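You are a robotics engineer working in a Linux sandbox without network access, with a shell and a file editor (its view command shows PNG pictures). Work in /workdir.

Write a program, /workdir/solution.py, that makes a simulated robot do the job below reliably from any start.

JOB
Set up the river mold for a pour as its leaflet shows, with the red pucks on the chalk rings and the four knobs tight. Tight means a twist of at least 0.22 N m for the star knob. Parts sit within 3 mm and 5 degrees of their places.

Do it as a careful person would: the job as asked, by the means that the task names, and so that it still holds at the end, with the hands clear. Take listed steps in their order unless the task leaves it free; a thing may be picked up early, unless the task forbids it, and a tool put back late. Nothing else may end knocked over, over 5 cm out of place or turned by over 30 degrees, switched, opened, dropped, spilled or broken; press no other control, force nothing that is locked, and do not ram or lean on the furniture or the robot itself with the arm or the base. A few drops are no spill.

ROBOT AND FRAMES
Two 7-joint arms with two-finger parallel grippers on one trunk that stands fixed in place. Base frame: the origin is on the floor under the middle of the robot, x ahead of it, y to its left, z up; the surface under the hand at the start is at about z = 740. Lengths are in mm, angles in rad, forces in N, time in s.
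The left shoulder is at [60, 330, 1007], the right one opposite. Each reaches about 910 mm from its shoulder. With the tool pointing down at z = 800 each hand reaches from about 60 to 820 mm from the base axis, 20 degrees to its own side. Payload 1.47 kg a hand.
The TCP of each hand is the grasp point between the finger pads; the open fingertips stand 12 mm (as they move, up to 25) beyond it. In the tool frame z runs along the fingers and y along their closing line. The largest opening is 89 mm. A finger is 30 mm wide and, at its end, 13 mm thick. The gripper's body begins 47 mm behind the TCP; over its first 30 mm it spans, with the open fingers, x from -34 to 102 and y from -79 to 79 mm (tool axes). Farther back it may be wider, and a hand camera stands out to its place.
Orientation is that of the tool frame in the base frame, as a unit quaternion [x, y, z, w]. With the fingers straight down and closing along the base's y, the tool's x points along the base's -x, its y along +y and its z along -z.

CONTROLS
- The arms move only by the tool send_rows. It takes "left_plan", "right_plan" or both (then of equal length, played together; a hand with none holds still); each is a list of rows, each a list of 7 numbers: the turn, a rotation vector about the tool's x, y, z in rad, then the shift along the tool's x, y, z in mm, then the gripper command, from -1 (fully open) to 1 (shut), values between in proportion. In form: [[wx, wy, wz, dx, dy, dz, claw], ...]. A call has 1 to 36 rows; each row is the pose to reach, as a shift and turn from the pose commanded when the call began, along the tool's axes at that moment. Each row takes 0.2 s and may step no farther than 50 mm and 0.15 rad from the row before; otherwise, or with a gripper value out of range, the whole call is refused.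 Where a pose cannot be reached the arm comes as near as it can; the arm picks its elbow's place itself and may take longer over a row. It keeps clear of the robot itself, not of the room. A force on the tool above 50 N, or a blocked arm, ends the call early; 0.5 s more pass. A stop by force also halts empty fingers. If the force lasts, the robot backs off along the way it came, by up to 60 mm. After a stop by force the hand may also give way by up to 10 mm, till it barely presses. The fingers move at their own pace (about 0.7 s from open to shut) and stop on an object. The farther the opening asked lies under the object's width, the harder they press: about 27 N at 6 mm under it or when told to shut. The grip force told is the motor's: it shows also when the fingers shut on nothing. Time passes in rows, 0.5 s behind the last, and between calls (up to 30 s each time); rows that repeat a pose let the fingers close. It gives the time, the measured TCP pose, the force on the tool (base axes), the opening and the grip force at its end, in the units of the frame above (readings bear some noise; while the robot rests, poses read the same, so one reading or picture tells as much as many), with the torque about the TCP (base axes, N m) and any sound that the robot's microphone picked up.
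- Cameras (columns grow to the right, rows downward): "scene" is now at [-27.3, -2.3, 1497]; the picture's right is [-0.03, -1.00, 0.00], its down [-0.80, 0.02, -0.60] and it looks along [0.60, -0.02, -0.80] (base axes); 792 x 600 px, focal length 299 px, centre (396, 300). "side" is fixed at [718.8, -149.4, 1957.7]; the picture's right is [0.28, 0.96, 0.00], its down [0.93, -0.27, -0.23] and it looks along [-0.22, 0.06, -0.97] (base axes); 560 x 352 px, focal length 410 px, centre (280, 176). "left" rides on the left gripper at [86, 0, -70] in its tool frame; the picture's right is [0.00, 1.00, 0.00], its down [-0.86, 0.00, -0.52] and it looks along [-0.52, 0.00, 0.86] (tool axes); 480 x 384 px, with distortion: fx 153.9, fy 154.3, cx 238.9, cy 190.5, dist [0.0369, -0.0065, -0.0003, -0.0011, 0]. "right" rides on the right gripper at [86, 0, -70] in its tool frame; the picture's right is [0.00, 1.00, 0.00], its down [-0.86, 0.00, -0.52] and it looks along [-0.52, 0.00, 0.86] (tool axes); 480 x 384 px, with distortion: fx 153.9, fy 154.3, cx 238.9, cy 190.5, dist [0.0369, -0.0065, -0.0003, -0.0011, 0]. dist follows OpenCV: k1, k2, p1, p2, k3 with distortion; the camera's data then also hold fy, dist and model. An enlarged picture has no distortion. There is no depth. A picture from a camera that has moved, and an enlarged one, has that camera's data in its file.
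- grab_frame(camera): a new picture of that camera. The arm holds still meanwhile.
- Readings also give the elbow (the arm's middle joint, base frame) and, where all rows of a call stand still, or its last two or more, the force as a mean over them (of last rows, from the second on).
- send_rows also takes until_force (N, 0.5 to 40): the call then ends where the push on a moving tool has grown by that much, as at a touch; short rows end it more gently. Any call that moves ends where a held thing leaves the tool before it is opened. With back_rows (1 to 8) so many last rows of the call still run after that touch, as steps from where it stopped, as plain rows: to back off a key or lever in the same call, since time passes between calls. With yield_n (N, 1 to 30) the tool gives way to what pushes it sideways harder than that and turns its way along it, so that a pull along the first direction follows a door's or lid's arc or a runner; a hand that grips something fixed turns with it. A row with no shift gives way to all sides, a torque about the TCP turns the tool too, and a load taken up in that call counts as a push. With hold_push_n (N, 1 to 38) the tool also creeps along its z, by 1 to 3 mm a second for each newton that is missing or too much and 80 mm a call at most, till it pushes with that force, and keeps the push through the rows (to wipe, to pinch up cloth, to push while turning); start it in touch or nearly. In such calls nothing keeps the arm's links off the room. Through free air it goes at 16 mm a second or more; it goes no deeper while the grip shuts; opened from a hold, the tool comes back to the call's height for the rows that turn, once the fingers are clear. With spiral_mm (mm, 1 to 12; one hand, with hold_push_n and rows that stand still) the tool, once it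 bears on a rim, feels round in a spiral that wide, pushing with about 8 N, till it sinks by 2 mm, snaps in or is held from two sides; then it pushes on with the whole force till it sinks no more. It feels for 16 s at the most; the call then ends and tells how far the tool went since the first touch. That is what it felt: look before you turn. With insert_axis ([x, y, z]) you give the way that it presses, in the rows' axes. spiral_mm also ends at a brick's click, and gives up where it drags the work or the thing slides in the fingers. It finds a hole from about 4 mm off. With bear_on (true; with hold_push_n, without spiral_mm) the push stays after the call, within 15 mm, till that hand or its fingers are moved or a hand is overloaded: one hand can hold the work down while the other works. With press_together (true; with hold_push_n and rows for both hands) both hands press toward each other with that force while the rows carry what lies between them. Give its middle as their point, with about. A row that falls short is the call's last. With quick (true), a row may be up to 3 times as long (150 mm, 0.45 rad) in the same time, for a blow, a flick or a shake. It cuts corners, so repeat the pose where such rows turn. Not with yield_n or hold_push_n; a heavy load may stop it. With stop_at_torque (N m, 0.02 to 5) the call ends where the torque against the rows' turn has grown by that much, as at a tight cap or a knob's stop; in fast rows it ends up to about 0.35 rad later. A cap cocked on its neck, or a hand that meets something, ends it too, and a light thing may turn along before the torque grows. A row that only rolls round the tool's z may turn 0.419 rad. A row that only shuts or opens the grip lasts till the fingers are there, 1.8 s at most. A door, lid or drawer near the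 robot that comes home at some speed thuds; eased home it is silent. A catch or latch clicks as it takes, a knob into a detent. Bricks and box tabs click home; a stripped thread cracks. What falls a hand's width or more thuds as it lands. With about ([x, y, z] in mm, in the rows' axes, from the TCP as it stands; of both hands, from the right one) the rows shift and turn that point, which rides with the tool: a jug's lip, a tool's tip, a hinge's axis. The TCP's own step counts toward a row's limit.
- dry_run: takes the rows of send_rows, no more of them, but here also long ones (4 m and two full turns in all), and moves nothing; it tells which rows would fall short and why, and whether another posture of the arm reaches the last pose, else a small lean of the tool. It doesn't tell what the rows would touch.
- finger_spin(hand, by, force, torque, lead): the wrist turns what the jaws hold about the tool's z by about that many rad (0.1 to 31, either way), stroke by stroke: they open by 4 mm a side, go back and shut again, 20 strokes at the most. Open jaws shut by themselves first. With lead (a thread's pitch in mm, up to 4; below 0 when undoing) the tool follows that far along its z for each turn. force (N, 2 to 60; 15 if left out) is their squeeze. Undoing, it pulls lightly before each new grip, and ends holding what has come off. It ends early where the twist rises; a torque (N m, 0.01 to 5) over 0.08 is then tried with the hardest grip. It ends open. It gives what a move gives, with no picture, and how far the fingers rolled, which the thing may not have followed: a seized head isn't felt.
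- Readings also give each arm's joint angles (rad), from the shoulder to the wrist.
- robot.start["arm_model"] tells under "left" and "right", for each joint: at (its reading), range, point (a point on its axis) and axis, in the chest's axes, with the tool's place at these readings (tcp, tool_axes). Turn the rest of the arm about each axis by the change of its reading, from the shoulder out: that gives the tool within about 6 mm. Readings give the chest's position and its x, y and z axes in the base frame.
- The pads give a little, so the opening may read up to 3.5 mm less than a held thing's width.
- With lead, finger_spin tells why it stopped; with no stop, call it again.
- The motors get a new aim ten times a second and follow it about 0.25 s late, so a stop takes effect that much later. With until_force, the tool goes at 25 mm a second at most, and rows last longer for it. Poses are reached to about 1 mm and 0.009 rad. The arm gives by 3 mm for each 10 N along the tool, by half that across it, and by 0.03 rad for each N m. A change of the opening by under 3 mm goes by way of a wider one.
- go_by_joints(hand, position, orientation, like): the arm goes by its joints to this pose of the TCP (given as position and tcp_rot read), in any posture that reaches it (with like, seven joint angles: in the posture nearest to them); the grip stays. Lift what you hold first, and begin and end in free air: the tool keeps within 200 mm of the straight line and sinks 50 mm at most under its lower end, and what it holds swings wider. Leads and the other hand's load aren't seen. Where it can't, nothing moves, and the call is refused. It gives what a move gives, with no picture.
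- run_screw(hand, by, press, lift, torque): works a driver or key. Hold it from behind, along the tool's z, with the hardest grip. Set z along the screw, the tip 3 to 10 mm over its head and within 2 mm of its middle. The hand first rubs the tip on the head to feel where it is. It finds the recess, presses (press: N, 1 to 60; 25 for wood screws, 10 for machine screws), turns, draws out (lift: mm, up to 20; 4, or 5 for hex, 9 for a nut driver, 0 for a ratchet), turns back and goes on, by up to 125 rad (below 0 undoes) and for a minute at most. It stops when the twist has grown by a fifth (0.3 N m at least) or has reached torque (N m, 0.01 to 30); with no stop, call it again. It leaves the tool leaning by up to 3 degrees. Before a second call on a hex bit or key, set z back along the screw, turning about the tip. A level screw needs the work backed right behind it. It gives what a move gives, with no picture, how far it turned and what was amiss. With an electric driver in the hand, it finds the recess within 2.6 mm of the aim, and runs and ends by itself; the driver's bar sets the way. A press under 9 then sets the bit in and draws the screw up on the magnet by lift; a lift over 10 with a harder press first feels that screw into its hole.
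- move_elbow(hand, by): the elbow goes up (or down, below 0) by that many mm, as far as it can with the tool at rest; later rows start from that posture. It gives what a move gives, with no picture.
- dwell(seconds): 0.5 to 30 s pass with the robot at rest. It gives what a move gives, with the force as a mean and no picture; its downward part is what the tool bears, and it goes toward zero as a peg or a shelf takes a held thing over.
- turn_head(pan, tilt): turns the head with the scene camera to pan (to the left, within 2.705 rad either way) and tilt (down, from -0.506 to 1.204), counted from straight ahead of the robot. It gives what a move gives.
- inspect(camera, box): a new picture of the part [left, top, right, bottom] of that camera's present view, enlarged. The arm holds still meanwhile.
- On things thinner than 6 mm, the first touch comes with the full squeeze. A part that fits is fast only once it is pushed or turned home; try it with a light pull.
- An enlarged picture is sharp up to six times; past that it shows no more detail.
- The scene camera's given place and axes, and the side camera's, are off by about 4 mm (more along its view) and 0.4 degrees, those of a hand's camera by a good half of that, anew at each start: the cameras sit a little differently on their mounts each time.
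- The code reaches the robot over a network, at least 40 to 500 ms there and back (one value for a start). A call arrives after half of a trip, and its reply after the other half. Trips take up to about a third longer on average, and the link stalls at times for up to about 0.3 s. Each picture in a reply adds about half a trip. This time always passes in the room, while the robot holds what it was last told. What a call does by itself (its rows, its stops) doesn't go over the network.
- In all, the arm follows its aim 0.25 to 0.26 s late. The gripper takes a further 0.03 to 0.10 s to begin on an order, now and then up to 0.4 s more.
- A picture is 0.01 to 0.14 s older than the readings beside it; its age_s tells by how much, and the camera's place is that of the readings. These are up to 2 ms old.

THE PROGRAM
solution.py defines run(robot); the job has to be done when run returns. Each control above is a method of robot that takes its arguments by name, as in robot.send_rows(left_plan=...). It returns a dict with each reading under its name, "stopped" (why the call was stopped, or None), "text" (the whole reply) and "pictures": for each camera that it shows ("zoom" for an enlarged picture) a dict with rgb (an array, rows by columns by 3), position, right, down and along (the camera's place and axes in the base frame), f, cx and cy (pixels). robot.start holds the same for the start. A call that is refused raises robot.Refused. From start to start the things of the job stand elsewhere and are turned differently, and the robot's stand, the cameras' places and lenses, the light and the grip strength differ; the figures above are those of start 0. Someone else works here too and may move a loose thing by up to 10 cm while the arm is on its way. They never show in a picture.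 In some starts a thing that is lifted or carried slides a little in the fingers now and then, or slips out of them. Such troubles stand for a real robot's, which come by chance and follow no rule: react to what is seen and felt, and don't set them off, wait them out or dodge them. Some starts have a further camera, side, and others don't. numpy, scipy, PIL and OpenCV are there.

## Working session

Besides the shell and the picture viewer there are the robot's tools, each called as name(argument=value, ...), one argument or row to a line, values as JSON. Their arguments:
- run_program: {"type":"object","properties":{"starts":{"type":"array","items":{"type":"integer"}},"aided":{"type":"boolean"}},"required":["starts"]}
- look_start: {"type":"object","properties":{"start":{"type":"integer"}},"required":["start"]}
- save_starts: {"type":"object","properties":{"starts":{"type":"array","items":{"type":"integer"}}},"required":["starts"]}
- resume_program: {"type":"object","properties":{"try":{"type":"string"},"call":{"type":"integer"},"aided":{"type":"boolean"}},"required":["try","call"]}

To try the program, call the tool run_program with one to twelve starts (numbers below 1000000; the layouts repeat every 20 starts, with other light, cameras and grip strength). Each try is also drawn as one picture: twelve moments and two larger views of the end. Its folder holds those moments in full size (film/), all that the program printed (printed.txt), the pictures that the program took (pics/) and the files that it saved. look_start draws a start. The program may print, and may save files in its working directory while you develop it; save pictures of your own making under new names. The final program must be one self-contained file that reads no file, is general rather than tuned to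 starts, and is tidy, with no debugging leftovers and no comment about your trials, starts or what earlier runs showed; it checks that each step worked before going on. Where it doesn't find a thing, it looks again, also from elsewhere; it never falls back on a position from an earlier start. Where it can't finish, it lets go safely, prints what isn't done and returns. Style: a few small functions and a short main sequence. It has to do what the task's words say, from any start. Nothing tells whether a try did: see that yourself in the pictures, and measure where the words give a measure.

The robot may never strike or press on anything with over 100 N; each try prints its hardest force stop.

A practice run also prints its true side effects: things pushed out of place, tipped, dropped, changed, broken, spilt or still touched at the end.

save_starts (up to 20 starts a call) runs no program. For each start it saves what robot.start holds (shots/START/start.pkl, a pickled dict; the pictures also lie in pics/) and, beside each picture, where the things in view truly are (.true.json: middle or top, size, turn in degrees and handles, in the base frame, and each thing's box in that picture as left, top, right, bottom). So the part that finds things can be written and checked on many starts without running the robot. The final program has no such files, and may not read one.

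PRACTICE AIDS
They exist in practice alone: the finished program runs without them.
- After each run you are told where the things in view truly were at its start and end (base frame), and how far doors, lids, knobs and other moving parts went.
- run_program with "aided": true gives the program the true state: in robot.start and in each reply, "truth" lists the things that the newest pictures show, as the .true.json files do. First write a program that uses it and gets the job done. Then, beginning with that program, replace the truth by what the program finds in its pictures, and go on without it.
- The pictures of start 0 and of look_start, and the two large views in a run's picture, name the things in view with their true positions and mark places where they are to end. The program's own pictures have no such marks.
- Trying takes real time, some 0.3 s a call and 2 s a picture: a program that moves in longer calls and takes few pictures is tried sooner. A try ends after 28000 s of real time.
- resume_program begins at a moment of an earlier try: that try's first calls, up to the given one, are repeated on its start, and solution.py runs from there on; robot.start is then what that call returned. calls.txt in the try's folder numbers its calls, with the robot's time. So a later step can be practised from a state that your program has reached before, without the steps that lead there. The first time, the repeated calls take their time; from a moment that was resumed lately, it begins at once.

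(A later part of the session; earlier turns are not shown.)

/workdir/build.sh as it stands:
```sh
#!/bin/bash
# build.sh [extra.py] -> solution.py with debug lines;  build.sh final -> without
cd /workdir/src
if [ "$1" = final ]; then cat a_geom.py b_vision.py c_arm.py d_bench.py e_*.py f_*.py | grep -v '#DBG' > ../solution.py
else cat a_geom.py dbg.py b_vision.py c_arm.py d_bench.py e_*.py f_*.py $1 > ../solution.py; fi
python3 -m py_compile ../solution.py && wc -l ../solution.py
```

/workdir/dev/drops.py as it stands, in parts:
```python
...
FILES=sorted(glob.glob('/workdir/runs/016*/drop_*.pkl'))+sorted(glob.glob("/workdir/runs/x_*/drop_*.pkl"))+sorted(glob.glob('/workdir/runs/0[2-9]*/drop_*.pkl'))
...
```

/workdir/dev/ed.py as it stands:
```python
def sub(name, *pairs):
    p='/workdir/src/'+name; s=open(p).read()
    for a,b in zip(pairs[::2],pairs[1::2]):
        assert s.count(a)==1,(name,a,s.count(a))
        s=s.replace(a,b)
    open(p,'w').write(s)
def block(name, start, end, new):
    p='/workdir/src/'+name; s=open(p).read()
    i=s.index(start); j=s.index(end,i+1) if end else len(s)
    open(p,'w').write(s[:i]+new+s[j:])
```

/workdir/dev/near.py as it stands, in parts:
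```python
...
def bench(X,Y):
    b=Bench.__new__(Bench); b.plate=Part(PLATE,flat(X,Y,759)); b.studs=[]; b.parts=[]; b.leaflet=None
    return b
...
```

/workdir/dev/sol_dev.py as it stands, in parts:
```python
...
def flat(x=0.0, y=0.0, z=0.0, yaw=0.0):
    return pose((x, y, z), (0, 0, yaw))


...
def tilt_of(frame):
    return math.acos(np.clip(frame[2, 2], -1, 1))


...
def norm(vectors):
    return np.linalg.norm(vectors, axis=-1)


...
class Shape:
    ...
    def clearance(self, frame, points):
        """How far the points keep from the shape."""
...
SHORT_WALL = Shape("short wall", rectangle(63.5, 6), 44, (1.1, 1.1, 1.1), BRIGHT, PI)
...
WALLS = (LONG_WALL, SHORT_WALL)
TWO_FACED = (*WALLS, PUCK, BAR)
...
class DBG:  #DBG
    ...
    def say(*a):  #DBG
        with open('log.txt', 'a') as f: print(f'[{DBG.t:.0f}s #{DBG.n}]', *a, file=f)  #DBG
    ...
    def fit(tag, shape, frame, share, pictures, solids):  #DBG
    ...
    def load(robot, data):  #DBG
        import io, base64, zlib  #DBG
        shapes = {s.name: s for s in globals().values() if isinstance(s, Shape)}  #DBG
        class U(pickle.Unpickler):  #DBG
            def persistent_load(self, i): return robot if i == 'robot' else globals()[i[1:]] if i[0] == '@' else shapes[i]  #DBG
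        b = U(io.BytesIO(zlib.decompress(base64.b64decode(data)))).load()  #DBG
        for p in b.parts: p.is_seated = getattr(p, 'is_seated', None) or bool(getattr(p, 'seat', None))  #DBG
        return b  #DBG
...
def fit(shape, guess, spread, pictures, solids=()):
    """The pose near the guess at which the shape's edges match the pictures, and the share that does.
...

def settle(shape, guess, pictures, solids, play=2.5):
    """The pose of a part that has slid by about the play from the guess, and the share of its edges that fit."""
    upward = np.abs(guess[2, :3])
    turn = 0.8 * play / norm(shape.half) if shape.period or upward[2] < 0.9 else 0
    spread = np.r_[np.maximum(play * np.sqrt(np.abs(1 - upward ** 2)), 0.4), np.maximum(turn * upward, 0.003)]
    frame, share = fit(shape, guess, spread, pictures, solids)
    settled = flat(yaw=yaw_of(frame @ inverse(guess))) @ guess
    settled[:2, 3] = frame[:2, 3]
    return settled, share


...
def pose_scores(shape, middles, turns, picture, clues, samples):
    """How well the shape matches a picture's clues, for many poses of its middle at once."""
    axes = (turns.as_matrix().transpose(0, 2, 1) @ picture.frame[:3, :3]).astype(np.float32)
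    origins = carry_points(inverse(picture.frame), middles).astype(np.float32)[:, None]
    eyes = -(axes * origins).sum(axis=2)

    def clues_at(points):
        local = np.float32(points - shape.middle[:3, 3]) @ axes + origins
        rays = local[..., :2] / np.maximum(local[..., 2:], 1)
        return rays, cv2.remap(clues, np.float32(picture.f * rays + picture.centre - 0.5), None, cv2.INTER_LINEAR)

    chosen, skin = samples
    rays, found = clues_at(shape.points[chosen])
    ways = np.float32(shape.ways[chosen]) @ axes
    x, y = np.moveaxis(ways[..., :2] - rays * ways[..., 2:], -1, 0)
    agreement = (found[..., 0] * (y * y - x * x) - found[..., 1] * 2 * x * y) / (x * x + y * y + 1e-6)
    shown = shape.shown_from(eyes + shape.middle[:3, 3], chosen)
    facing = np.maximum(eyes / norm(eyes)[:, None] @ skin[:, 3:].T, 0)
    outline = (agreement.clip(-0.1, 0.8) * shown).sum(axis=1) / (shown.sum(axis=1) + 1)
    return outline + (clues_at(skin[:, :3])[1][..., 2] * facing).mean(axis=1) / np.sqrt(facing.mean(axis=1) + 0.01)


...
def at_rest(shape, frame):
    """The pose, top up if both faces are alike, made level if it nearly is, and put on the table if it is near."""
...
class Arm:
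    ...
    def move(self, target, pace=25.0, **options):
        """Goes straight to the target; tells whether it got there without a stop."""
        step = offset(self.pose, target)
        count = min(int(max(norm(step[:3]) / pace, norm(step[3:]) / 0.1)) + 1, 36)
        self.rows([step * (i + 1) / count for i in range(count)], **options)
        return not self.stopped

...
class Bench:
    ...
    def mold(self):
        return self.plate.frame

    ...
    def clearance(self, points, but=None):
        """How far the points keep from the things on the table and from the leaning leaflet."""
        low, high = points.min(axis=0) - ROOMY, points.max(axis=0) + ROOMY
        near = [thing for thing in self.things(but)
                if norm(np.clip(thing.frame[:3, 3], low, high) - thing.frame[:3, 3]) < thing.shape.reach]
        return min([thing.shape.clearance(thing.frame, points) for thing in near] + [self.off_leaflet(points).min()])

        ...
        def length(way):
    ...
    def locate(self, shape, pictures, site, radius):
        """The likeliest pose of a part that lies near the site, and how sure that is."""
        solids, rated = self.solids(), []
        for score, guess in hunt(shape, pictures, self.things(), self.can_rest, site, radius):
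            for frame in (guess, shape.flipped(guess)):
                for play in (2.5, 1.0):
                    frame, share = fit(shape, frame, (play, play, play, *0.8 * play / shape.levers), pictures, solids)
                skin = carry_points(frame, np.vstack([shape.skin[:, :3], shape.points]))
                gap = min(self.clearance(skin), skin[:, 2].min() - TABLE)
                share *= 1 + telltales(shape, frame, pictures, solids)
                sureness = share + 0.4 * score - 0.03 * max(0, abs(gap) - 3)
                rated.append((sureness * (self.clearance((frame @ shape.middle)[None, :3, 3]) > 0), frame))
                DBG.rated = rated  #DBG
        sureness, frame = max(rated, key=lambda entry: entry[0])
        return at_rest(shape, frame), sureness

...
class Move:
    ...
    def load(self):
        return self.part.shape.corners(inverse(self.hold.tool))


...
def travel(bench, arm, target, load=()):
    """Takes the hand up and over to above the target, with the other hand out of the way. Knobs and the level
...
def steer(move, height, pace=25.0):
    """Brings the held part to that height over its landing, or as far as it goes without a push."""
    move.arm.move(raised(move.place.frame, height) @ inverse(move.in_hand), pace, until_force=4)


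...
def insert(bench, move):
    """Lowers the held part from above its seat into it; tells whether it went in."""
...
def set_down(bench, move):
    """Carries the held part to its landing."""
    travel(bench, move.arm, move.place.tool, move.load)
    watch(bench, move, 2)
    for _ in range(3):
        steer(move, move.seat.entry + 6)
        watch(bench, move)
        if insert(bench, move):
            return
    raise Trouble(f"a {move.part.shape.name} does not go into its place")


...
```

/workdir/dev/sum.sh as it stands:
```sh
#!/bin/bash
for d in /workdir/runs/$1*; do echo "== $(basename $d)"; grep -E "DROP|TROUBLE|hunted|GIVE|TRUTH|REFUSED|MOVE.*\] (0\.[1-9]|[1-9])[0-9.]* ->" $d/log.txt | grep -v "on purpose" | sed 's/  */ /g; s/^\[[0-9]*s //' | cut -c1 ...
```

View /workdir/dev/a.png

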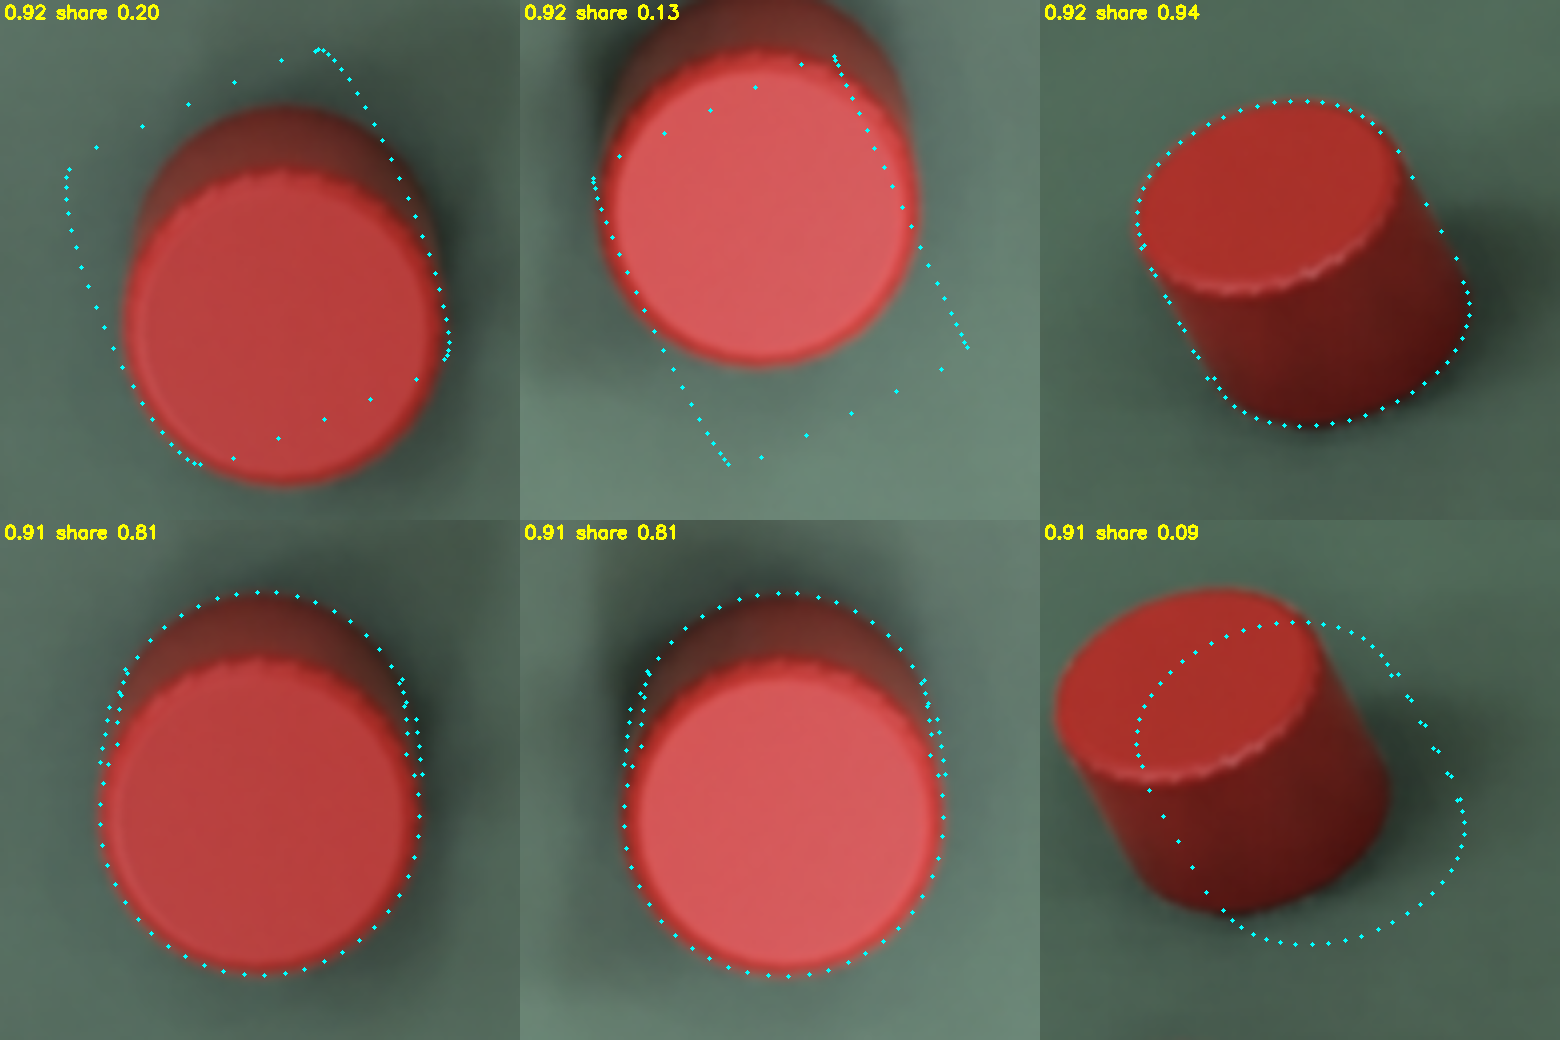

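```bash
cd /workdir; cat src/x6.py; cat src/x3.py | head -45; cat dev/h.py; cat dev/hh.sh; ls runs/*/drop_*.pkl | wc -l; nproc
```

```text
_lift, _run, _next_shape = lift, run, next_shape
DROPS = {PUCK: 4}
def next_shape(bench):
    s = _next_shape(bench)
    return None if s is BAR or time.time() - DBG.t0 > 1900 else s
def lift(move):
    _lift(move); bench = DBG.bench
    shape, arm, rng = move.part.shape, move.arm, DBG.rng
    if DROPS.get(shape) and move.seat and move.seat.entry and tilt_of(move.pick.frame) < 0.05 and move.pick.frame[2, 3] < 770 and rng.random() < 0.65:
        DROPS[shape] -= 1
        end = bench.aloft(move.place.tool, move.load)
        at = bench.mold[:2, 3] + (rng.uniform(-35, 35), np.clip(end[1, 3] - bench.mold[1, 3] + rng.uniform(-70, 40), -105, 105))
        end[:2, 3] = at
        bench.park(*[other for other in bench.arms if other is not arm])
        bench.rise(arm, move.load)
        arm.swing(end @ pose(turn=rng.normal(size=3) * 0.1))
        arm.open_to(OPEN); DBG.say('DROP', shape.name, arm.pose[:3, 3] - bench.mold[:3, 3]); arm.open_to(0)
        raise Trouble('dropped on purpose')
_take_stock = Bench.take_stock
def take_stock(self):
    DBG.bench = self; _take_stock(self)
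    for t in self.robot.grab_frame(camera='scene').get('truth', []):
        if 'puck' in t['name'] and (4 < t['tilt'] < 176 or 755 < t['centre'][2] < 790): DBG.say('   TRUTH', t['name'], np.array(t['centre']) - self.mold[:3, 3], t['yaw'], 'tilt', t['tilt'])
Bench.take_stock = take_stock
def run(robot):
    DBG.rng = np.random.default_rng(int(abs(robot.start['right_position'][0] * 10 + robot.start['left_position'][1] * 1000)))
    _run(robot)

_lift, _seats_for, _run = lift, seats_for, run
DROPS = {}
FINISH.pop(KNOB)
def seats_for(bench, shape):
    s = _seats_for(bench, shape)
    return [Seat(x.landing, x.entry, play=(5, 5, 5)) for x in s] if shape is KNOB else s
def lift(move):
    _lift(move); bench = DBG.bench
    shape, arm, rng = move.part.shape, move.arm, DBG.rng
    if DROPS.get(shape) and move.seat and move.seat.entry and tilt_of(move.pick.frame) == 0 and (shape not in (KNOB, PUCK) or rng.random() < 0.75):
        DROPS[shape] -= 1
        bench.rise(arm, move.load)
        share = rng.uniform(0, 0.85) * (rng.random() < 0.75)
        if not shape.is_long and arm.pose[0, 3] < bench.mold[0, 3] - 70: share = max(share, 0.5)
        arm.swing(arm.between(arm.pose, bench.aloft(move.place.tool, move.load), share) @ pose(turn=rng.normal(size=3) * 0.08))
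        arm.open_to(OPEN); DBG.say('DROP', shape.name, round(share, 2), arm.pose[:3, 3]); arm.open_to(0)
        raise Trouble('dropped on purpose')
_take_stock = Bench.take_stock
def take_stock(self):
    DBG.bench = self; _take_stock(self)
    for t in self.robot.grab_frame(camera='scene').get('truth', []):
        if 4 < t['tilt'] and not (t['tilt'] > 176 and 'wall' in t['name']): DBG.say('   TRUTH', t['name'], t['centre'], t['yaw'], 'tilt', t['tilt'])
Bench.take_stock = take_stock
def run(robot):
    DBG.rng = np.random.default_rng(int(abs(robot.start['right_position'][0] * 10 + robot.start['left_position'][1] * 1000)))
    if not RESUME:
        for s in KIT: DROPS[s] = int(DBG.rng.random() < 0.5) + (s is KNOB) + (s is LEVEL and DBG.rng.random() < 0.5)
    _run(robot)
_check = check
def check(bench, move):
    _check(bench, move)
    if move.part.shape is SLAB and not empty_seats(bench, SLAB) and not DROPS.get('lean') and DBG.rng.random() < 0.3:
        DROPS['lean'] = 1
        wall = [p for p in bench.parts if p.shape is LONG_WALL][DBG.rng.integers(2)]
        home = wall.frame
        m = first_move(bench, [moves_to(bench, wall, [Seat(wall.frame)], holds_for(LONG_WALL))])
        if m:
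            take_hold(bench, m)
            m.arm.move(wall.frame @ pose((0, 0, -42.5), (0.2, 0, 0)) @ flat(z=44) @ m.hold.tool, pace=2)
            let_go(m); wall.frame = home; DBG.say('DROP (lean) wall', home[:3, 3])
import sys; sys.path.insert(0,'/workdir/dev')
import drops, os
from drops import *
os.makedirs('/tmp/h',exist_ok=True); os.chdir('/tmp/h')
for k in ('EK','AW'):
    if k in os.environ: setattr(drops,k,float(os.environ[k]))
for i in map(int,sys.argv[1:]):
    b,shape,site,pics,tr=load(i); t0=time.time()
    g,q=b.locate(shape,pics,site[:2],25 if 'x_near' in FILES[i] else 220); t1=time.time()
    m=(g@shape.middle)[:3,3]; tilt=np.degrees(tilt_of(g))
    t=min(tr,key=lambda t:norm(np.array(t['centre'])-m)) if tr else dict(centre=[0,0,0],tilt=0)
    e=norm(np.array(t['centre'])-m); dt=abs(tilt-t['tilt'])
    if shape in TWO_FACED: dt=min(dt,abs(180-tilt-t['tilt']))
    print(i,shape.name,'OK ' if e<5 and dt<12 else 'BAD',f"share {q:.2f} tot {max(r[0] for r in DBG.rated):.2f} err {e:.0f} tilt {tilt:.0f}/{t['tilt']} {t1-t0:.0f}s",flush=True)
    DBG.k=i-1; DBG.fit('h',shape,g,q,pics,b.solids())
#!/bin/bash
export OMP_NUM_THREADS=1; cd /workdir; a=(); b=(); k=0
for i in ${@:-$(seq 0 48)}; do if ((k++%2)); then a+=($i); else b+=($i); fi; done
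python3 dev/h.py ${a[@]} > /tmp/ha 2>&1 & python3 dev/h.py ${b[@]} > /tmp/hb 2>&1; wait; cat /tmp/ha /tmp/hb | sort -k2,2 -k1,1n
110
2
```

```bash
cd /workdir; cat > src/x7.py <<'E'

_next_shape, _watch = next_shape, watch
def next_shape(bench):
    s = _next_shape(bench)
    return s if s in WALLS else None
def watch(bench, move, play=1.0):
    h = _watch(bench, move, play); p = move.part
    m = (p.frame @ p.shape.middle)[:3, 3]
    own = [t for t in DBG.truth if 'wall' in t['name']]
    if own:
        t = min(own, key=lambda t: norm(np.array(t['centre']) - m))
        seat = (move.place.frame @ p.shape.middle)[:3, 3]
        DBG.say('   TRUE est-true', m - t['centre'], 'true-seat', t['centre'] - seat, 'yaw', t['yaw'], 'tilt', t['tilt'], '| long', [(np.round(np.array(t['centre']) - bench.mold[:3, 3], 1).tolist(), t['yaw'], t['tilt']) for t in own if 'long' in t['name']] if p.shape is SHORT_WALL else '')
    return h
E
./build.sh x7.py
```

```text
1854 ../solution.py
```

run_program(
  starts=[112,92,95,89],
  aided=true,
)

```text
start 112: the program ran to its end; ended at 285 s after 183 calls; force stops 0; side effects: none; picture: runs/033_start112/film.png
truly, at the start (base frame, mm): long mold wall middle [424.0, 73.0, 762.0], turned -89.0 degrees; short mold wall middle [624.0, 273.0, 762.0], turned -158.0 degrees; walnut slab middle [568.0, -294.0, 751.0], turned 5.0 degrees; clamp bar middle [641.0, -496.0, 748.0], turned -77.0 degrees; long mold wall middle [605.0, 187.0, 762.0], turned 0.0 degrees; short mold wall middle [547.0, 124.0, 762.0], turned 118.0 degrees; walnut slab middle [676.0, -409.0, 751.0], turned 178.0 degrees; clamp bar middle [583.0, -575.0, 748.0], turned 82.0 degrees; hold-down puck middle [758.0, 79.0, 751.0], turned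 67.0 degrees; hold-down puck middle [688.0, 129.0, 751.0], turned -29.0 degrees; hold-down puck middle [497.0, 289.0, 751.0], turned 145.0 degrees; hold-down puck middle [755.0, 367.0, 751.0], turned -25.0 degrees; bubble level middle [508.0, 357.0, 747.0], turned 25.0 degrees; star knob middle [789.0, 298.0, 750.0], turned -140.0 degrees; star knob middle [699.0, 36.0, 750.0], turned -61.0 degrees; star knob middle [425.0, -186.0, 750.0], turned -166.0 degrees
truly, at the end (base frame, mm): long mold wall middle [499.0, -79.0, 775.0], turned -90.0 degrees; short mold wall middle [564.0, 57.0, 775.0], turned 90.0 degrees; walnut slab middle [568.0, -294.0, 751.0], turned 5.0 degrees; clamp bar middle [641.0, -496.0, 748.0], turned -77.0 degrees; long mold wall middle [631.0, -79.0, 775.0], turned 90.0 degrees; short mold wall middle [565.0, -216.0, 775.0], turned 90.0 degrees; walnut slab middle [676.0, -409.0, 751.0], turned 178.0 degrees; clamp bar middle [583.0, -575.0, 748.0], turned 82.0 degrees; hold-down puck middle [758.0, 79.0, 751.0], turned 67.0 degrees; hold-down puck middle [688.0, 129.0, 751.0], turned -29.0 degrees; hold-down puck middle [497.0, 289.0, 751.0], turned 145.0 degrees; hold-down puck middle [755.0, 367.0, 751.0], turned -25.0 degrees; bubble level middle [508.0, 357.0, 747.0], turned 25.0 degrees; star knob middle [789.0, 298.0, 750.0], turned -140.0 degrees; star knob middle [699.0, 36.0, 750.0], turned -61.0 degrees; star knob middle [425.0, -186.0, 750.0], turned -166.0 degrees
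Not done: slab, 2 of 2 not in place.
Not done: puck, 4 of 4 not in place.
Not done: clamp bar, 2 of 2 not in place.
Not done: knob, 4 of 4 not in place.
Not done: level, 1 of 1 not in place.

start 92: the program ran to its end; ended at 344 s after 167 calls; force stops 0; side effects: none; picture: runs/033_start92/film.png
truly, at the start (base frame, mm): long mold wall middle [424.0, 73.0, 762.0], turned -89.0 degrees; short mold wall middle [624.0, 273.0, 762.0], turned -158.0 degrees; walnut slab middle [568.0, -294.0, 751.0], turned 5.0 degrees; clamp bar middle [641.0, -496.0, 748.0], turned -77.0 degrees; long mold wall middle [605.0, 187.0, 762.0], turned 0.0 degrees; short mold wall middle [547.0, 124.0, 762.0], turned 118.0 degrees; walnut slab middle [676.0, -409.0, 751.0], turned 178.0 degrees; clamp bar middle [583.0, -575.0, 748.0], turned 82.0 degrees; hold-down puck middle [758.0, 79.0, 751.0], turned 67.0 degrees; hold-down puck middle [688.0, 129.0, 751.0], turned -29.0 degrees; hold-down puck middle [497.0, 289.0, 751.0], turned 145.0 degrees; hold-down puck middle [755.0, 367.0, 751.0], turned -25.0 degrees; bubble level middle [508.0, 357.0, 747.0], turned 25.0 degrees; star knob middle [789.0, 298.0, 750.0], turned -140.0 degrees; star knob middle [699.0, 36.0, 750.0], turned -61.0 degrees; star knob middle [425.0, -186.0, 750.0], turned -166.0 degrees
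truly, at the end (base frame, mm): long mold wall middle [499.0, -80.0, 775.0], turned -90.0 degrees; short mold wall middle [566.0, 56.0, 775.0], turned 90.0 degrees; walnut slab middle [568.0, -294.0, 751.0], turned 5.0 degrees; clamp bar middle [641.0, -496.0, 748.0], turned -77.0 degrees; long mold wall middle [631.0, -80.0, 775.0], turned 90.0 degrees; short mold wall middle [566.0, -216.0, 775.0], turned 90.0 degrees; walnut slab middle [676.0, -409.0, 751.0], turned 178.0 degrees; clamp bar middle [583.0, -575.0, 748.0], turned 82.0 degrees; hold-down puck middle [758.0, 79.0, 751.0], turned 67.0 degrees; hold-down puck middle [688.0, 129.0, 751.0], turned -29.0 degrees; hold-down puck middle [497.0, 289.0, 751.0], turned 145.0 degrees; hold-down puck middle [755.0, 367.0, 751.0], turned -25.0 degrees; bubble level middle [508.0, 357.0, 747.0], turned 25.0 degrees; star knob middle [789.0, 298.0, 750.0], turned -140.0 degrees; star knob middle [699.0, 36.0, 750.0], turned -61.0 degrees; star knob middle [425.0, -186.0, 750.0], turned -166.0 degrees
Not done: slab, 2 of 2 not in place.
Not done: puck, 4 of 4 not in place.
Not done: clamp bar, 2 of 2 not in place.
Not done: knob, 4 of 4 not in place.
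Not done: level, 1 of 1 not in place.

start 95: the program ran to its end; ended at 361 s after 196 calls; force stops 0; side effects: none; picture: runs/033_start95/film.png
truly, at the start (base frame, mm): long mold wall middle [679.0, 173.0, 762.0], turned 14.0 degrees; short mold wall middle [432.0, -208.0, 762.0], turned 13.0 degrees; walnut slab middle [581.0, -426.0, 751.0], turned -175.0 degrees; clamp bar middle [659.0, -602.0, 748.0], turned 99.0 degrees; long mold wall middle [590.0, 97.0, 762.0], turned 4.0 degrees; short mold wall middle [583.0, 291.0, 762.0], turned 95.0 degrees; walnut slab middle [600.0, -504.0, 751.0], turned -180.0 degrees; clamp bar middle [522.0, -689.0, 748.0], turned -104.0 degrees; hold-down puck middle [622.0, 10.0, 751.0], turned -145.0 degrees; hold-down puck middle [437.0, 287.0, 751.0], turned 68.0 degrees; hold-down puck middle [484.0, 312.0, 751.0], turned -83.0 degrees; hold-down puck middle [861.0, 33.0, 751.0], turned -112.0 degrees; bubble level middle [438.0, 183.0, 747.0], turned 24.0 degrees; star knob middle [735.0, -45.0, 750.0], turned -6.0 degrees; star knob middle [717.0, -192.0, 750.0], turned 24.0 degrees; star knob middle [733.0, -123.0, 750.0], turned 5.0 degrees
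truly, at the end (base frame, mm): long mold wall middle [631.0, -180.0, 775.0], turned 90.0 degrees; short mold wall middle [564.0, -316.0, 775.0], turned -90.0 degrees; walnut slab middle [581.0, -426.0, 751.0], turned -175.0 degrees; clamp bar middle [659.0, -602.0, 748.0], turned 99.0 degrees; long mold wall middle [499.0, -180.0, 775.0], turned -90.0 degrees; short mold wall middle [564.0, -44.0, 775.0], turned 90.0 degrees; walnut slab middle [600.0, -504.0, 751.0], turned -180.0 degrees; clamp bar middle [522.0, -689.0, 748.0], turned -104.0 degrees; hold-down puck middle [622.0, 10.0, 751.0], turned -145.0 degrees; hold-down puck middle [437.0, 287.0, 751.0], turned 68.0 degrees; hold-down puck middle [484.0, 312.0, 751.0], turned -83.0 degrees; hold-down puck middle [861.0, 33.0, 751.0], turned -112.0 degrees; bubble level middle [438.0, 183.0, 747.0], turned 24.0 degrees; star knob middle [735.0, -45.0, 750.0], turned -6.0 degrees; star knob middle [717.0, -192.0, 750.0], turned 24.0 degrees; star knob middle [733.0, -123.0, 750.0], turned 5.0 degrees
Not done: slab, 2 of 2 not in place.
Not done: puck, 4 of 4 not in place.
Not done: clamp bar, 2 of 2 not in place.
Not done: knob, 4 of 4 not in place.
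Not done: level, 1 of 1 not in place.

start 89: the program ran to its end; ended at 297 s after 178 calls; force stops 0; side effects: none; picture: runs/033_start89/film.png
truly, at the start (base frame, mm): long mold wall middle [429.0, 113.0, 762.0], turned -91.0 degrees; short mold wall middle [528.0, 60.0, 762.0], turned -81.0 degrees; walnut slab middle [610.0, -350.0, 751.0], turned -7.0 degrees; clamp bar middle [626.0, -523.0, 748.0], turned -94.0 degrees; long mold wall middle [606.0, 134.0, 762.0], turned -2.0 degrees; short mold wall middle [667.0, 232.0, 762.0], turned 143.0 degrees; walnut slab middle [616.0, -452.0, 751.0], turned 179.0 degrees; clamp bar middle [692.0, -589.0, 748.0], turned -85.0 degrees; hold-down puck middle [654.0, 80.0, 751.0], turned -161.0 degrees; hold-down puck middle [491.0, 261.0, 751.0], turned -59.0 degrees; hold-down puck middle [620.0, 327.0, 751.0], turned -65.0 degrees; hold-down puck middle [486.0, 333.0, 751.0], turned 68.0 degrees; bubble level middle [796.0, 134.0, 747.0], turned 165.0 degrees; star knob middle [551.0, 243.0, 750.0], turned -107.0 degrees; star knob middle [778.0, -143.0, 750.0], turned -105.0 degrees; star knob middle [716.0, -136.0, 750.0], turned 112.0 degrees
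truly, at the end (base frame, mm): long mold wall middle [631.0, -130.0, 775.0], turned 90.0 degrees; short mold wall middle [565.0, -266.0, 775.0], turned -90.0 degrees; walnut slab middle [610.0, -350.0, 751.0], turned -7.0 degrees; clamp bar middle [626.0, -523.0, 748.0], turned -94.0 degrees; long mold wall middle [499.0, -130.0, 775.0], turned -90.0 degrees; short mold wall middle [565.0, 6.0, 775.0], turned 90.0 degrees; walnut slab middle [616.0, -452.0, 751.0], turned 179.0 degrees; clamp bar middle [692.0, -589.0, 748.0], turned -85.0 degrees; hold-down puck middle [654.0, 80.0, 751.0], turned -161.0 degrees; hold-down puck middle [491.0, 261.0, 751.0], turned -59.0 degrees; hold-down puck middle [620.0, 327.0, 751.0], turned -65.0 degrees; hold-down puck middle [486.0, 333.0, 751.0], turned 68.0 degrees; bubble level middle [796.0, 134.0, 747.0], turned 165.0 degrees; star knob middle [551.0, 243.0, 750.0], turned -107.0 degrees; star knob middle [778.0, -143.0, 750.0], turned -105.0 degrees; star knob middle [716.0, -136.0, 750.0], turned 112.0 degrees
Not done: slab, 2 of 2 not in place.
Not done: puck, 4 of 4 not in place.
Not done: clamp bar, 2 of 2 not in place.
Not done: knob, 4 of 4 not in place.
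Not done: level, 1 of 1 not in place.
```

```bash
cd /workdir; cp dev/final_A.py solution.py; for s in 112 95 89; do echo == $s; awk '/MOVE short/{p=1} p' runs/033_start$s/log.txt | grep -E "MOVE|watch|TRUE|  > " | sed 's/  */ /g; s/^\[[0-9]*s //; s/moved \[[^]]*\]//; s/\[ /[/g; s/ \]/]/g' | cut -c1-175; done
```

```text
== 112
#98] MOVE short wall right [547.81 124.83 784.] 0.0 -> [565.66 -215. 797.] 2.8
#116] watch 0.63 0.63  37 off [0.8 0.5 110.7 -2.5 4.7 -3.2]
#116] TRUE est-true [-0.61 0.45 -0.33] true-seat [1.34 0. 111.] yaw 90.0 tilt 0 | long [([-66.6, -1.0, 16.0], -90.0, 0), ([65.4, -1.0, 16.0], 90.0, 0)]
#120] watch 0.67 0.67  39 off [0.8 -0.3 50. 5.2 -2.2 0.5]
#120] TRUE est-true [0.47 0.77 0.01] true-seat [0.34 -1. 50.] yaw 90.0 tilt 1 | long [([-66.6, -1.0, 16.0], -90.0, 0), ([65.4, -1.0, 16.0], 90.0, 0)]
#124] watch 0.74 0.83  41 off [-1.2 0.1 -0.6 0.5 15.3 9.6]
#124] TRUE est-true [-0.9 1.11 -0.6] true-seat [-0.66 -1. 0.] yaw 90.0 tilt 0 | long [([-66.6, -1.0, 16.0], -90.0, 0), ([65.4, -1.0, 16.0], 90.0, 0)]
#130] MOVE short wall left [624.07 273.61 784.] 0.0 -> [565.46 57. 797.] 2.9
#148] watch 0.54 0.61  47 off [-1.6 0. 113.1 -5.3 20.9 2.3]
#148] TRUE est-true [-2.6 0.88 2.09] true-seat [0.54 -1. 111.] yaw 90.0 tilt 0 | long [([-66.6, -1.0, 16.0], -90.0, 0), ([65.4, -1.0, 16.0], 90.0, 0)]
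#152] watch 0.52 0.56  49 off [0.7 1.7 49.8 3.5 6.4 -5.7]
#152] TRUE est-true [-1.96 0.76 0.78] true-seat [2.54 1. 49.] yaw 90.0 tilt 1 | long [([-66.6, -1.0, 16.0], -90.0, 0), ([65.4, -1.0, 16.0], 90.0, 0)]
#156] > left stopped in row 1 (left hand): touch [0.1, -0.5, -0.3] [0.0, -0.04, 0.02]
#156] watch 0.60 0.60  51 off [0.4 1.8 44. 2.4 3. -5.7]
#156] TRUE est-true [-2.17 0.82 0.95] true-seat [2.54 1. 43.] yaw 90.0 tilt 1 | long [([-66.6, -1.0, 16.0], -90.0, 0), ([65.4, -1.0, 16.0], 90.0, 0)]
#160] watch 0.56 0.69  53 off [2.4 -0.3 42.5 4.8 -28.1 3.4]
#160] TRUE est-true [0.47 0.85 0.53] true-seat [2.54 -1. 42.] yaw 90.0 tilt 2 | long [([-66.6, -1.0, 16.0], -90.0, 0), ([66.4, -1.0, 16.0], 90.0, 1)]
#164] > left stopped in row 1 (left hand): touch [0.7, -0.4, -0.1] [0.01, 0.04, 0.0]
#164] watch 0.56 0.78  55 off [1.2 -1. 41.6 5.4 -72. 4.8]
#164] TRUE est-true [0.28 0.17 -0.33] true-seat [2.54 -1. 42.] yaw 90.0 tilt 4 | long [([-66.6, -1.0, 16.0], -90.0, 0), ([65.4, -1.0, 16.0], 90.0, 0)]
#168] watch 0.85 0.85  57 off [-1.2 0.1 22.1 -5.1 2.1 1.]
#168] TRUE est-true [0.18 1.02 0.14] true-seat [-1.46 -1. 22.] yaw 90.0 tilt 0 | long [([-67.6, -1.0, 16.0], -90.0, 1), ([65.4, 0.0, 16.0], 90.0, 0)]
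#172] > left stopped in row 1 (left hand): touch [0.0, -0.7, -0.1] [-0.01, -0.06, -0.01]
#172] watch 0.86 0.86  59 off [-0.8 0.1 0.7 2.8 4.7 -1.7]
#172] TRUE est-true [0.53 0.15 0.65] true-seat [-1.46 0. 0.] yaw 90.0 tilt 0 | long [([-66.6, 0.0, 16.0], -90.0, 0), ([65.4, 0.0, 16.0], 90.0, 0)]
== 95
#122] MOVE short wall left [582.26 290.84 784.] 0.0 -> [564.86 -44.05 797.] 2.7
#139] watch 0.60 0.60  43 off [-0.8 -0.2 108.6 0.7 8.2 1.4]
#139] TRUE est-true [-1.14 -0.2 0.56] true-seat [0.14 0.05 108.] yaw 90.0 tilt 0 | long [([65.8, 0.0, 16.0], 90.0, 0), ([-66.2, 0.0, 16.0], -90.0, 0)]
#143] watch 0.65 0.65  45 off [2.1 -0.3 50.9 1.6 -2.9 1.6]
#143] TRUE est-true [0.98 -0.28 0.95] true-seat [1.14 0.05 50.] yaw 90.0 tilt 0 | long [([65.8, 0.0, 16.0], 90.0, 0), ([-66.2, 0.0, 16.0], -90.0, 0)]
#147] > left stopped in row 3 (left hand): touch [1.3, 0.2, 0.8] [0.0, 0.07, 0.0]
#147] watch 0.81 0.81  47 off [-0.6 -0. 1. -0.6 -2.5 0.7]
#147] TRUE est-true [0.3 -0.09 0.99] true-seat [-0.86 0.05 0.] yaw 90.0 tilt 0 | long [([65.8, 0.0, 16.0], 90.0, 0), ([-66.2, 0.0, 16.0], -90.0, 0)]
#153] MOVE short wall right [432.8 -209.12 784.] 0.0 -> [565.52 -316.05 797.] 8.8
#170] watch 0.60 0.60  53 off [1.6 0.4 111.3 2.9 -6.3 2.9]
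#170] TRUE est-true [-0.76 -0.58 1.28] true-seat [2.48 1.05 110.] yaw -90.0 tilt 0 | long [([65.8, 0.0, 16.0], 90.0, 0), ([-66.2, 0.0, 16.0], -90.0, 0)]
#174] watch 0.55 0.55  55 off [1.1 -1.1 49.5 -2.1 -0.5 1.7]
#174] TRUE est-true [0.67 -0.24 0.5] true-seat [0.48 -0.95 49.] yaw -90.0 tilt 0 | long [([65.8, 0.0, 16.0], 90.0, 0), ([-66.2, 0.0, 16.0], -90.0, 0)]
#178] > right stopped in row 3 (right hand): touch [-1.0, 1.4, 1.2] [0.03, -0.02, 0.05]
#178] watch 0.61 0.76  57 off [2.4 -0.5 4.2 -1. -3. 0.6]
#178] TRUE est-true [1.95 -0.55 -0.84] true-seat [0.48 0.05 5.] yaw -90.0 tilt 0 | long [([65.8, 0.0, 16.0], 90.0, 0), ([-66.2, 0.0, 16.0], -90.0, 0)]
#182] watch 0.84 0.84  59 off [0.6 -0.2 -0.9 2.5 -5.9 -0.1]
#182] TRUE est-true [2.26 -0.21 -0.88] true-seat [-1.52 0.05 0.] yaw -90.0 tilt 0 | long [([65.8, 0.0, 16.0], 90.0, 0), ([-66.2, 0.0, 16.0], -90.0, 0)]
#186] watch 0.85 0.85  61 off [0.6 0.1 -1. -4.5 -8. 0.7]
#186] TRUE est-true [2.33 -0.01 -1.01] true-seat [-1.52 0.05 0.] yaw -90.0 tilt 0 | long [([65.8, 0.0, 16.0], 90.0, 0), ([-66.2, 0.0, 16.0], -90.0, 0)]
== 89
#101] MOVE short wall left [666.58 233.24 784.] 0.0 -> [564.58 6.8 797.] 2.7
#119] watch 0.59 0.59  37 off [0. 0.2 111. -2.6 34.1 6.7]
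#119] TRUE est-true [-2.16 -0.08 0.96] true-seat [1.42 0.2 110.] yaw 90.0 tilt 1 | long [([66.0, 0.2, 16.0], 90.0, 0), ([-66.0, -0.8, 16.0], -90.0, 0)]
#123] watch 0.50 0.60  39 off [0.1 1.3 46. 6.2 -24.7 5.1]
#123] TRUE est-true [-0.82 0.27 -3.98] true-seat [1.42 1.2 50.] yaw 90.0 tilt 2 | long [([66.0, 0.2, 16.0], 90.0, 0), ([-66.0, -0.8, 16.0], -90.0, 0)]
#127] > left stopped in row 1 (left hand): touch [-0.5, -0.7, -0.1] [0.03, 0.02, 0.04]
#127] watch 0.57 0.61  41 off [-1.1 1.1 44.8 5.4 -26.2 -6.4]
#127] TRUE est-true [-2.98 0.06 -1.2] true-seat [2.42 1.2 46.] yaw 90.0 tilt 2 | long [([66.0, 0.2, 16.0], 90.0, 0), ([-66.0, -0.8, 16.0], -90.0, 0)]
#131] watch 0.68 0.91  43 off [1.1 -0.1 -1.4 -2.6 -17.3 5.6]
#131] TRUE est-true [0.11 0.63 -1.38] true-seat [1.42 -0.8 0.] yaw 90.0 tilt 0 | long [([66.0, 0.2, 16.0], 90.0, 0), ([-66.0, -0.8, 16.0], -90.0, 0)]
#135] watch 0.91 0.91  45 off [2.2 -0.4 -0.2 -1.4 -17.8 -3.3]
#135] TRUE est-true [1.15 0.33 -0.2] true-seat [1.42 -0.8 0.] yaw 90.0 tilt 0 | long [([66.0, -0.8, 16.0], 90.0, 0), ([-66.0, -0.8, 16.0], -90.0, 0)]
#141] MOVE short wall right [527.15 60.83 784.] 0.0 -> [565.41 -265.2 797.] 8.1
#159] watch 0.52 0.63  51 off [0.4 -0.3 108.9 -0.1 -4.1 2.9]
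#159] TRUE est-true [-0.1 0.15 -0.07] true-seat [-0.41 0.2 109.] yaw -90.0 tilt 0 | long [([66.0, -0.8, 16.0], 90.0, 0), ([-66.0, -0.8, 16.0], -90.0, 0)]
#163] watch 0.60 0.60  53 off [1.1 -0.8 51.1 -1.9 1.5 3.5]
#163] TRUE est-true [0.32 0.63 0.13] true-seat [-1.41 0.2 51.] yaw -90.0 tilt 0 | long [([66.0, -0.8, 16.0], 90.0, 0), ([-66.0, -0.8, 16.0], -90.0, 0)]
#167] > right stopped in row 3 (right hand): touch [0.5, 1.1, 0.4] [0.03, -0.05, 0.02]
#167] watch 0.76 0.83  55 off [-0.4 -0.1 -0.3 -2.6 -0.4 -5.4]
#167] TRUE est-true [0.79 0.93 -0.32] true-seat [-0.41 -0.8 0.] yaw -90.0 tilt 0 | long [([66.0, -0.8, 16.0], 90.0, 0), ([-66.0, -0.8, 16.0], -90.0, 0)]
```

```bash
cd /workdir; rm -rf /tmp/src_A; cp -r src /tmp/src_A; python3 - <<'E'
import sys; sys.path.insert(0,'/workdir/dev')
from ed import *
sub('e_2handle.py', '''    """Carries the held part to its landing."""
    travel(bench, move.arm, move.place.tool, move.load)
    watch(bench, move, 2)
    for _ in range(3):
        steer(move, move.seat.entry + 6)
        watch(bench, move)
''', '''    """Carries the held part to its landing. A long part that catches is aimed anew, a little along its length."""
    travel(bench, move.arm, move.place.tool, move.load)
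    watch(bench, move, 2)
    for shift in (0, 2, -2):
        steer(move, move.seat.entry + 6)
        watch(bench, move, 1 + bool(shift))
        move.in_hand = move.in_hand @ flat(shift * move.part.shape.is_long)
        steer(move, move.seat.entry + 4)
''')
sub('d_bench.py', '''                rated.append((sureness * (self.clearance((frame @ shape.middle)[None, :3, 3]) > 0), frame))
                DBG.rated = rated  #DBG
        sureness, frame = max(rated, key=lambda entry: entry[0])
''', '''                rated.append((sureness * (self.clearance((frame @ shape.middle)[None, :3, 3]) > 0), frame))
                DBG.rated = rated  #DBG
        sureness, frame = max(rated, key=lambda entry: entry[0] * (1 + agreement(shape, entry[1], pictures, solids)))
''')
sub('b_vision.py', '''def settle(shape,''', '''def agreement(shape, frame, pictures, solids):
    """From 0 to 1: how well the pictures bear out a pose, each on its own."""
    return np.mean([fit(shape, frame, (1, 1, 1, *0.3 / shape.levers), [picture], solids)[1] for picture in pictures])


def settle(shape,''')
sub('b_vision.py', '''    agreement = (found''', '''    match = (found''', '''(agreement.clip(-0.1''', '''(match.clip(-0.1''')
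E
./build.sh x7.py; cp solution.py dev/sol_dev.py; cat dev/drops.py | head -30
```

```text
1861 ../solution.py
import sys,glob,pickle,time
exec(open('/workdir/solution.py').read())
DBG.say=lambda *a:0
SH={s.name:s for s in list(globals().values()) if isinstance(s,Shape)}
NM={'long wall':'long mold wall','short wall':'short mold wall','slab':'walnut slab','clamp bar':'clamp bar','puck':'hold-down puck','level':'bubble level','knob':'star knob'}
FILES=sorted(glob.glob('/workdir/runs/016*/drop_*.pkl'))+sorted(glob.glob("/workdir/runs/x_*/drop_*.pkl"))+sorted(glob.glob('/workdir/runs/0[2-9]*/drop_*.pkl'))
def load(i):
    d=pickle.load(open(FILES[i],'rb')); pics=[]
    for q in d['pics']:
        p=Picture.__new__(Picture); p.__dict__.update(q); p.image=p.image.astype(np.float32); pics.append(p)
    b=Bench.__new__(Bench); th=[Part(SH[n],f) for n,f in d['things']]
    b.plate,b.studs,b.parts,b.leaflet=th[0],th[1:9],th[9:],d['leaflet']
    shape=SH[d['shape']]
    known=[p.frame[:3,3] for p in b.parts if p.shape is shape]
    tr=[t for t in d['truth'] if t['name']==NM[shape.name] and all(norm(np.array(t['centre'][:2])-k[:2])>4 for k in known)]
    return b,shape,d['site'],pics,tr
def rgb(p): return np.clip(p.image*215,0,255).astype(np.uint8)[...,::-1].copy()
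if __name__=='__main__':
    ims=[]
    for i in range(len(FILES)):
        b,shape,site,pics,tr=load(i)
        if shape.half[0]>30 or not tr: continue
        for t in tr[-1:] if len(tr)==1 else [min(tr,key=lambda t:norm(np.array(t['centre'][:2])-site[:2]))]:
            row=[]
            for p in pics:
                u=p.project(np.array(t['centre'],float)); s=int(60*p.f/norm(p.frame[:3,3]-t['centre']))
                row.append(cv2.resize(cv2.getRectSubPix(rgb(p),(s,s),tuple(map(float,u))),(130,130),interpolation=cv2.INTER_CUBIC))
            im=np.hstack(row); cv2.putText(im,f"{i} {shape.name} t{t['tilt']} z{t['centre'][2]:.0f} d{norm(np.array(t['centre'][:2])-site[:2]):.0f}",(2,12),0,0.45,(0,255,255),1); ims.append(im)
    while len(ims)%5: ims.append(ims[0]*0)
    cv2.imwrite('/workdir/dev/a.png',np.vstack([np.hstack(ims[i:i+5]) for i in range(0,len(ims),5)]))
```

```bash
cd /workdir; sed -i "s#/workdir/solution.py#/workdir/dev/sol_dev.py#" dev/drops.py; cat > dev/h2.py <<'E'
import sys; sys.path.insert(0,'/workdir/dev')
import os
from drops import *
os.makedirs('/tmp/h',exist_ok=True); os.chdir('/tmp/h')
print(len(FILES),flush=True)
for i in range(len(FILES)):
    b,shape,site,pics,tr=load(i)
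    if not tr: continue
    g,q=b.locate(shape,pics,site[:2],25 if 'x_near' in FILES[i] else 220)
    q0,g0=max(DBG.rated,key=lambda r:r[0]); g0=at_rest(shape,g0); out=[]
    for g,q in ((g0,q0),(g,q)):
        m=(g@shape.middle)[:3,3]; tilt=np.degrees(tilt_of(g))
        t=min(tr,key=lambda t:norm(np.array(t['centre'])-m))
        e=norm(np.array(t['centre'])-m); dt=abs(tilt-t['tilt'])
        if shape in TWO_FACED: dt=min(dt,abs(180-tilt-t['tilt']))
        out.append(f"{'OK ' if e<5 and dt<12 else 'BAD'} {q:.2f} err {e:.0f} tilt {tilt:.0f}/{t['tilt']}")
    print(i,shape.name,'|',' | '.join(out),flush=True)
E
(OMP_NUM_THREADS=1 nohup python3 dev/h2.py > /tmp/h2.txt 2>&1 &) ; sleep 5; cat /tmp/h2.txt
```

```text
110
```

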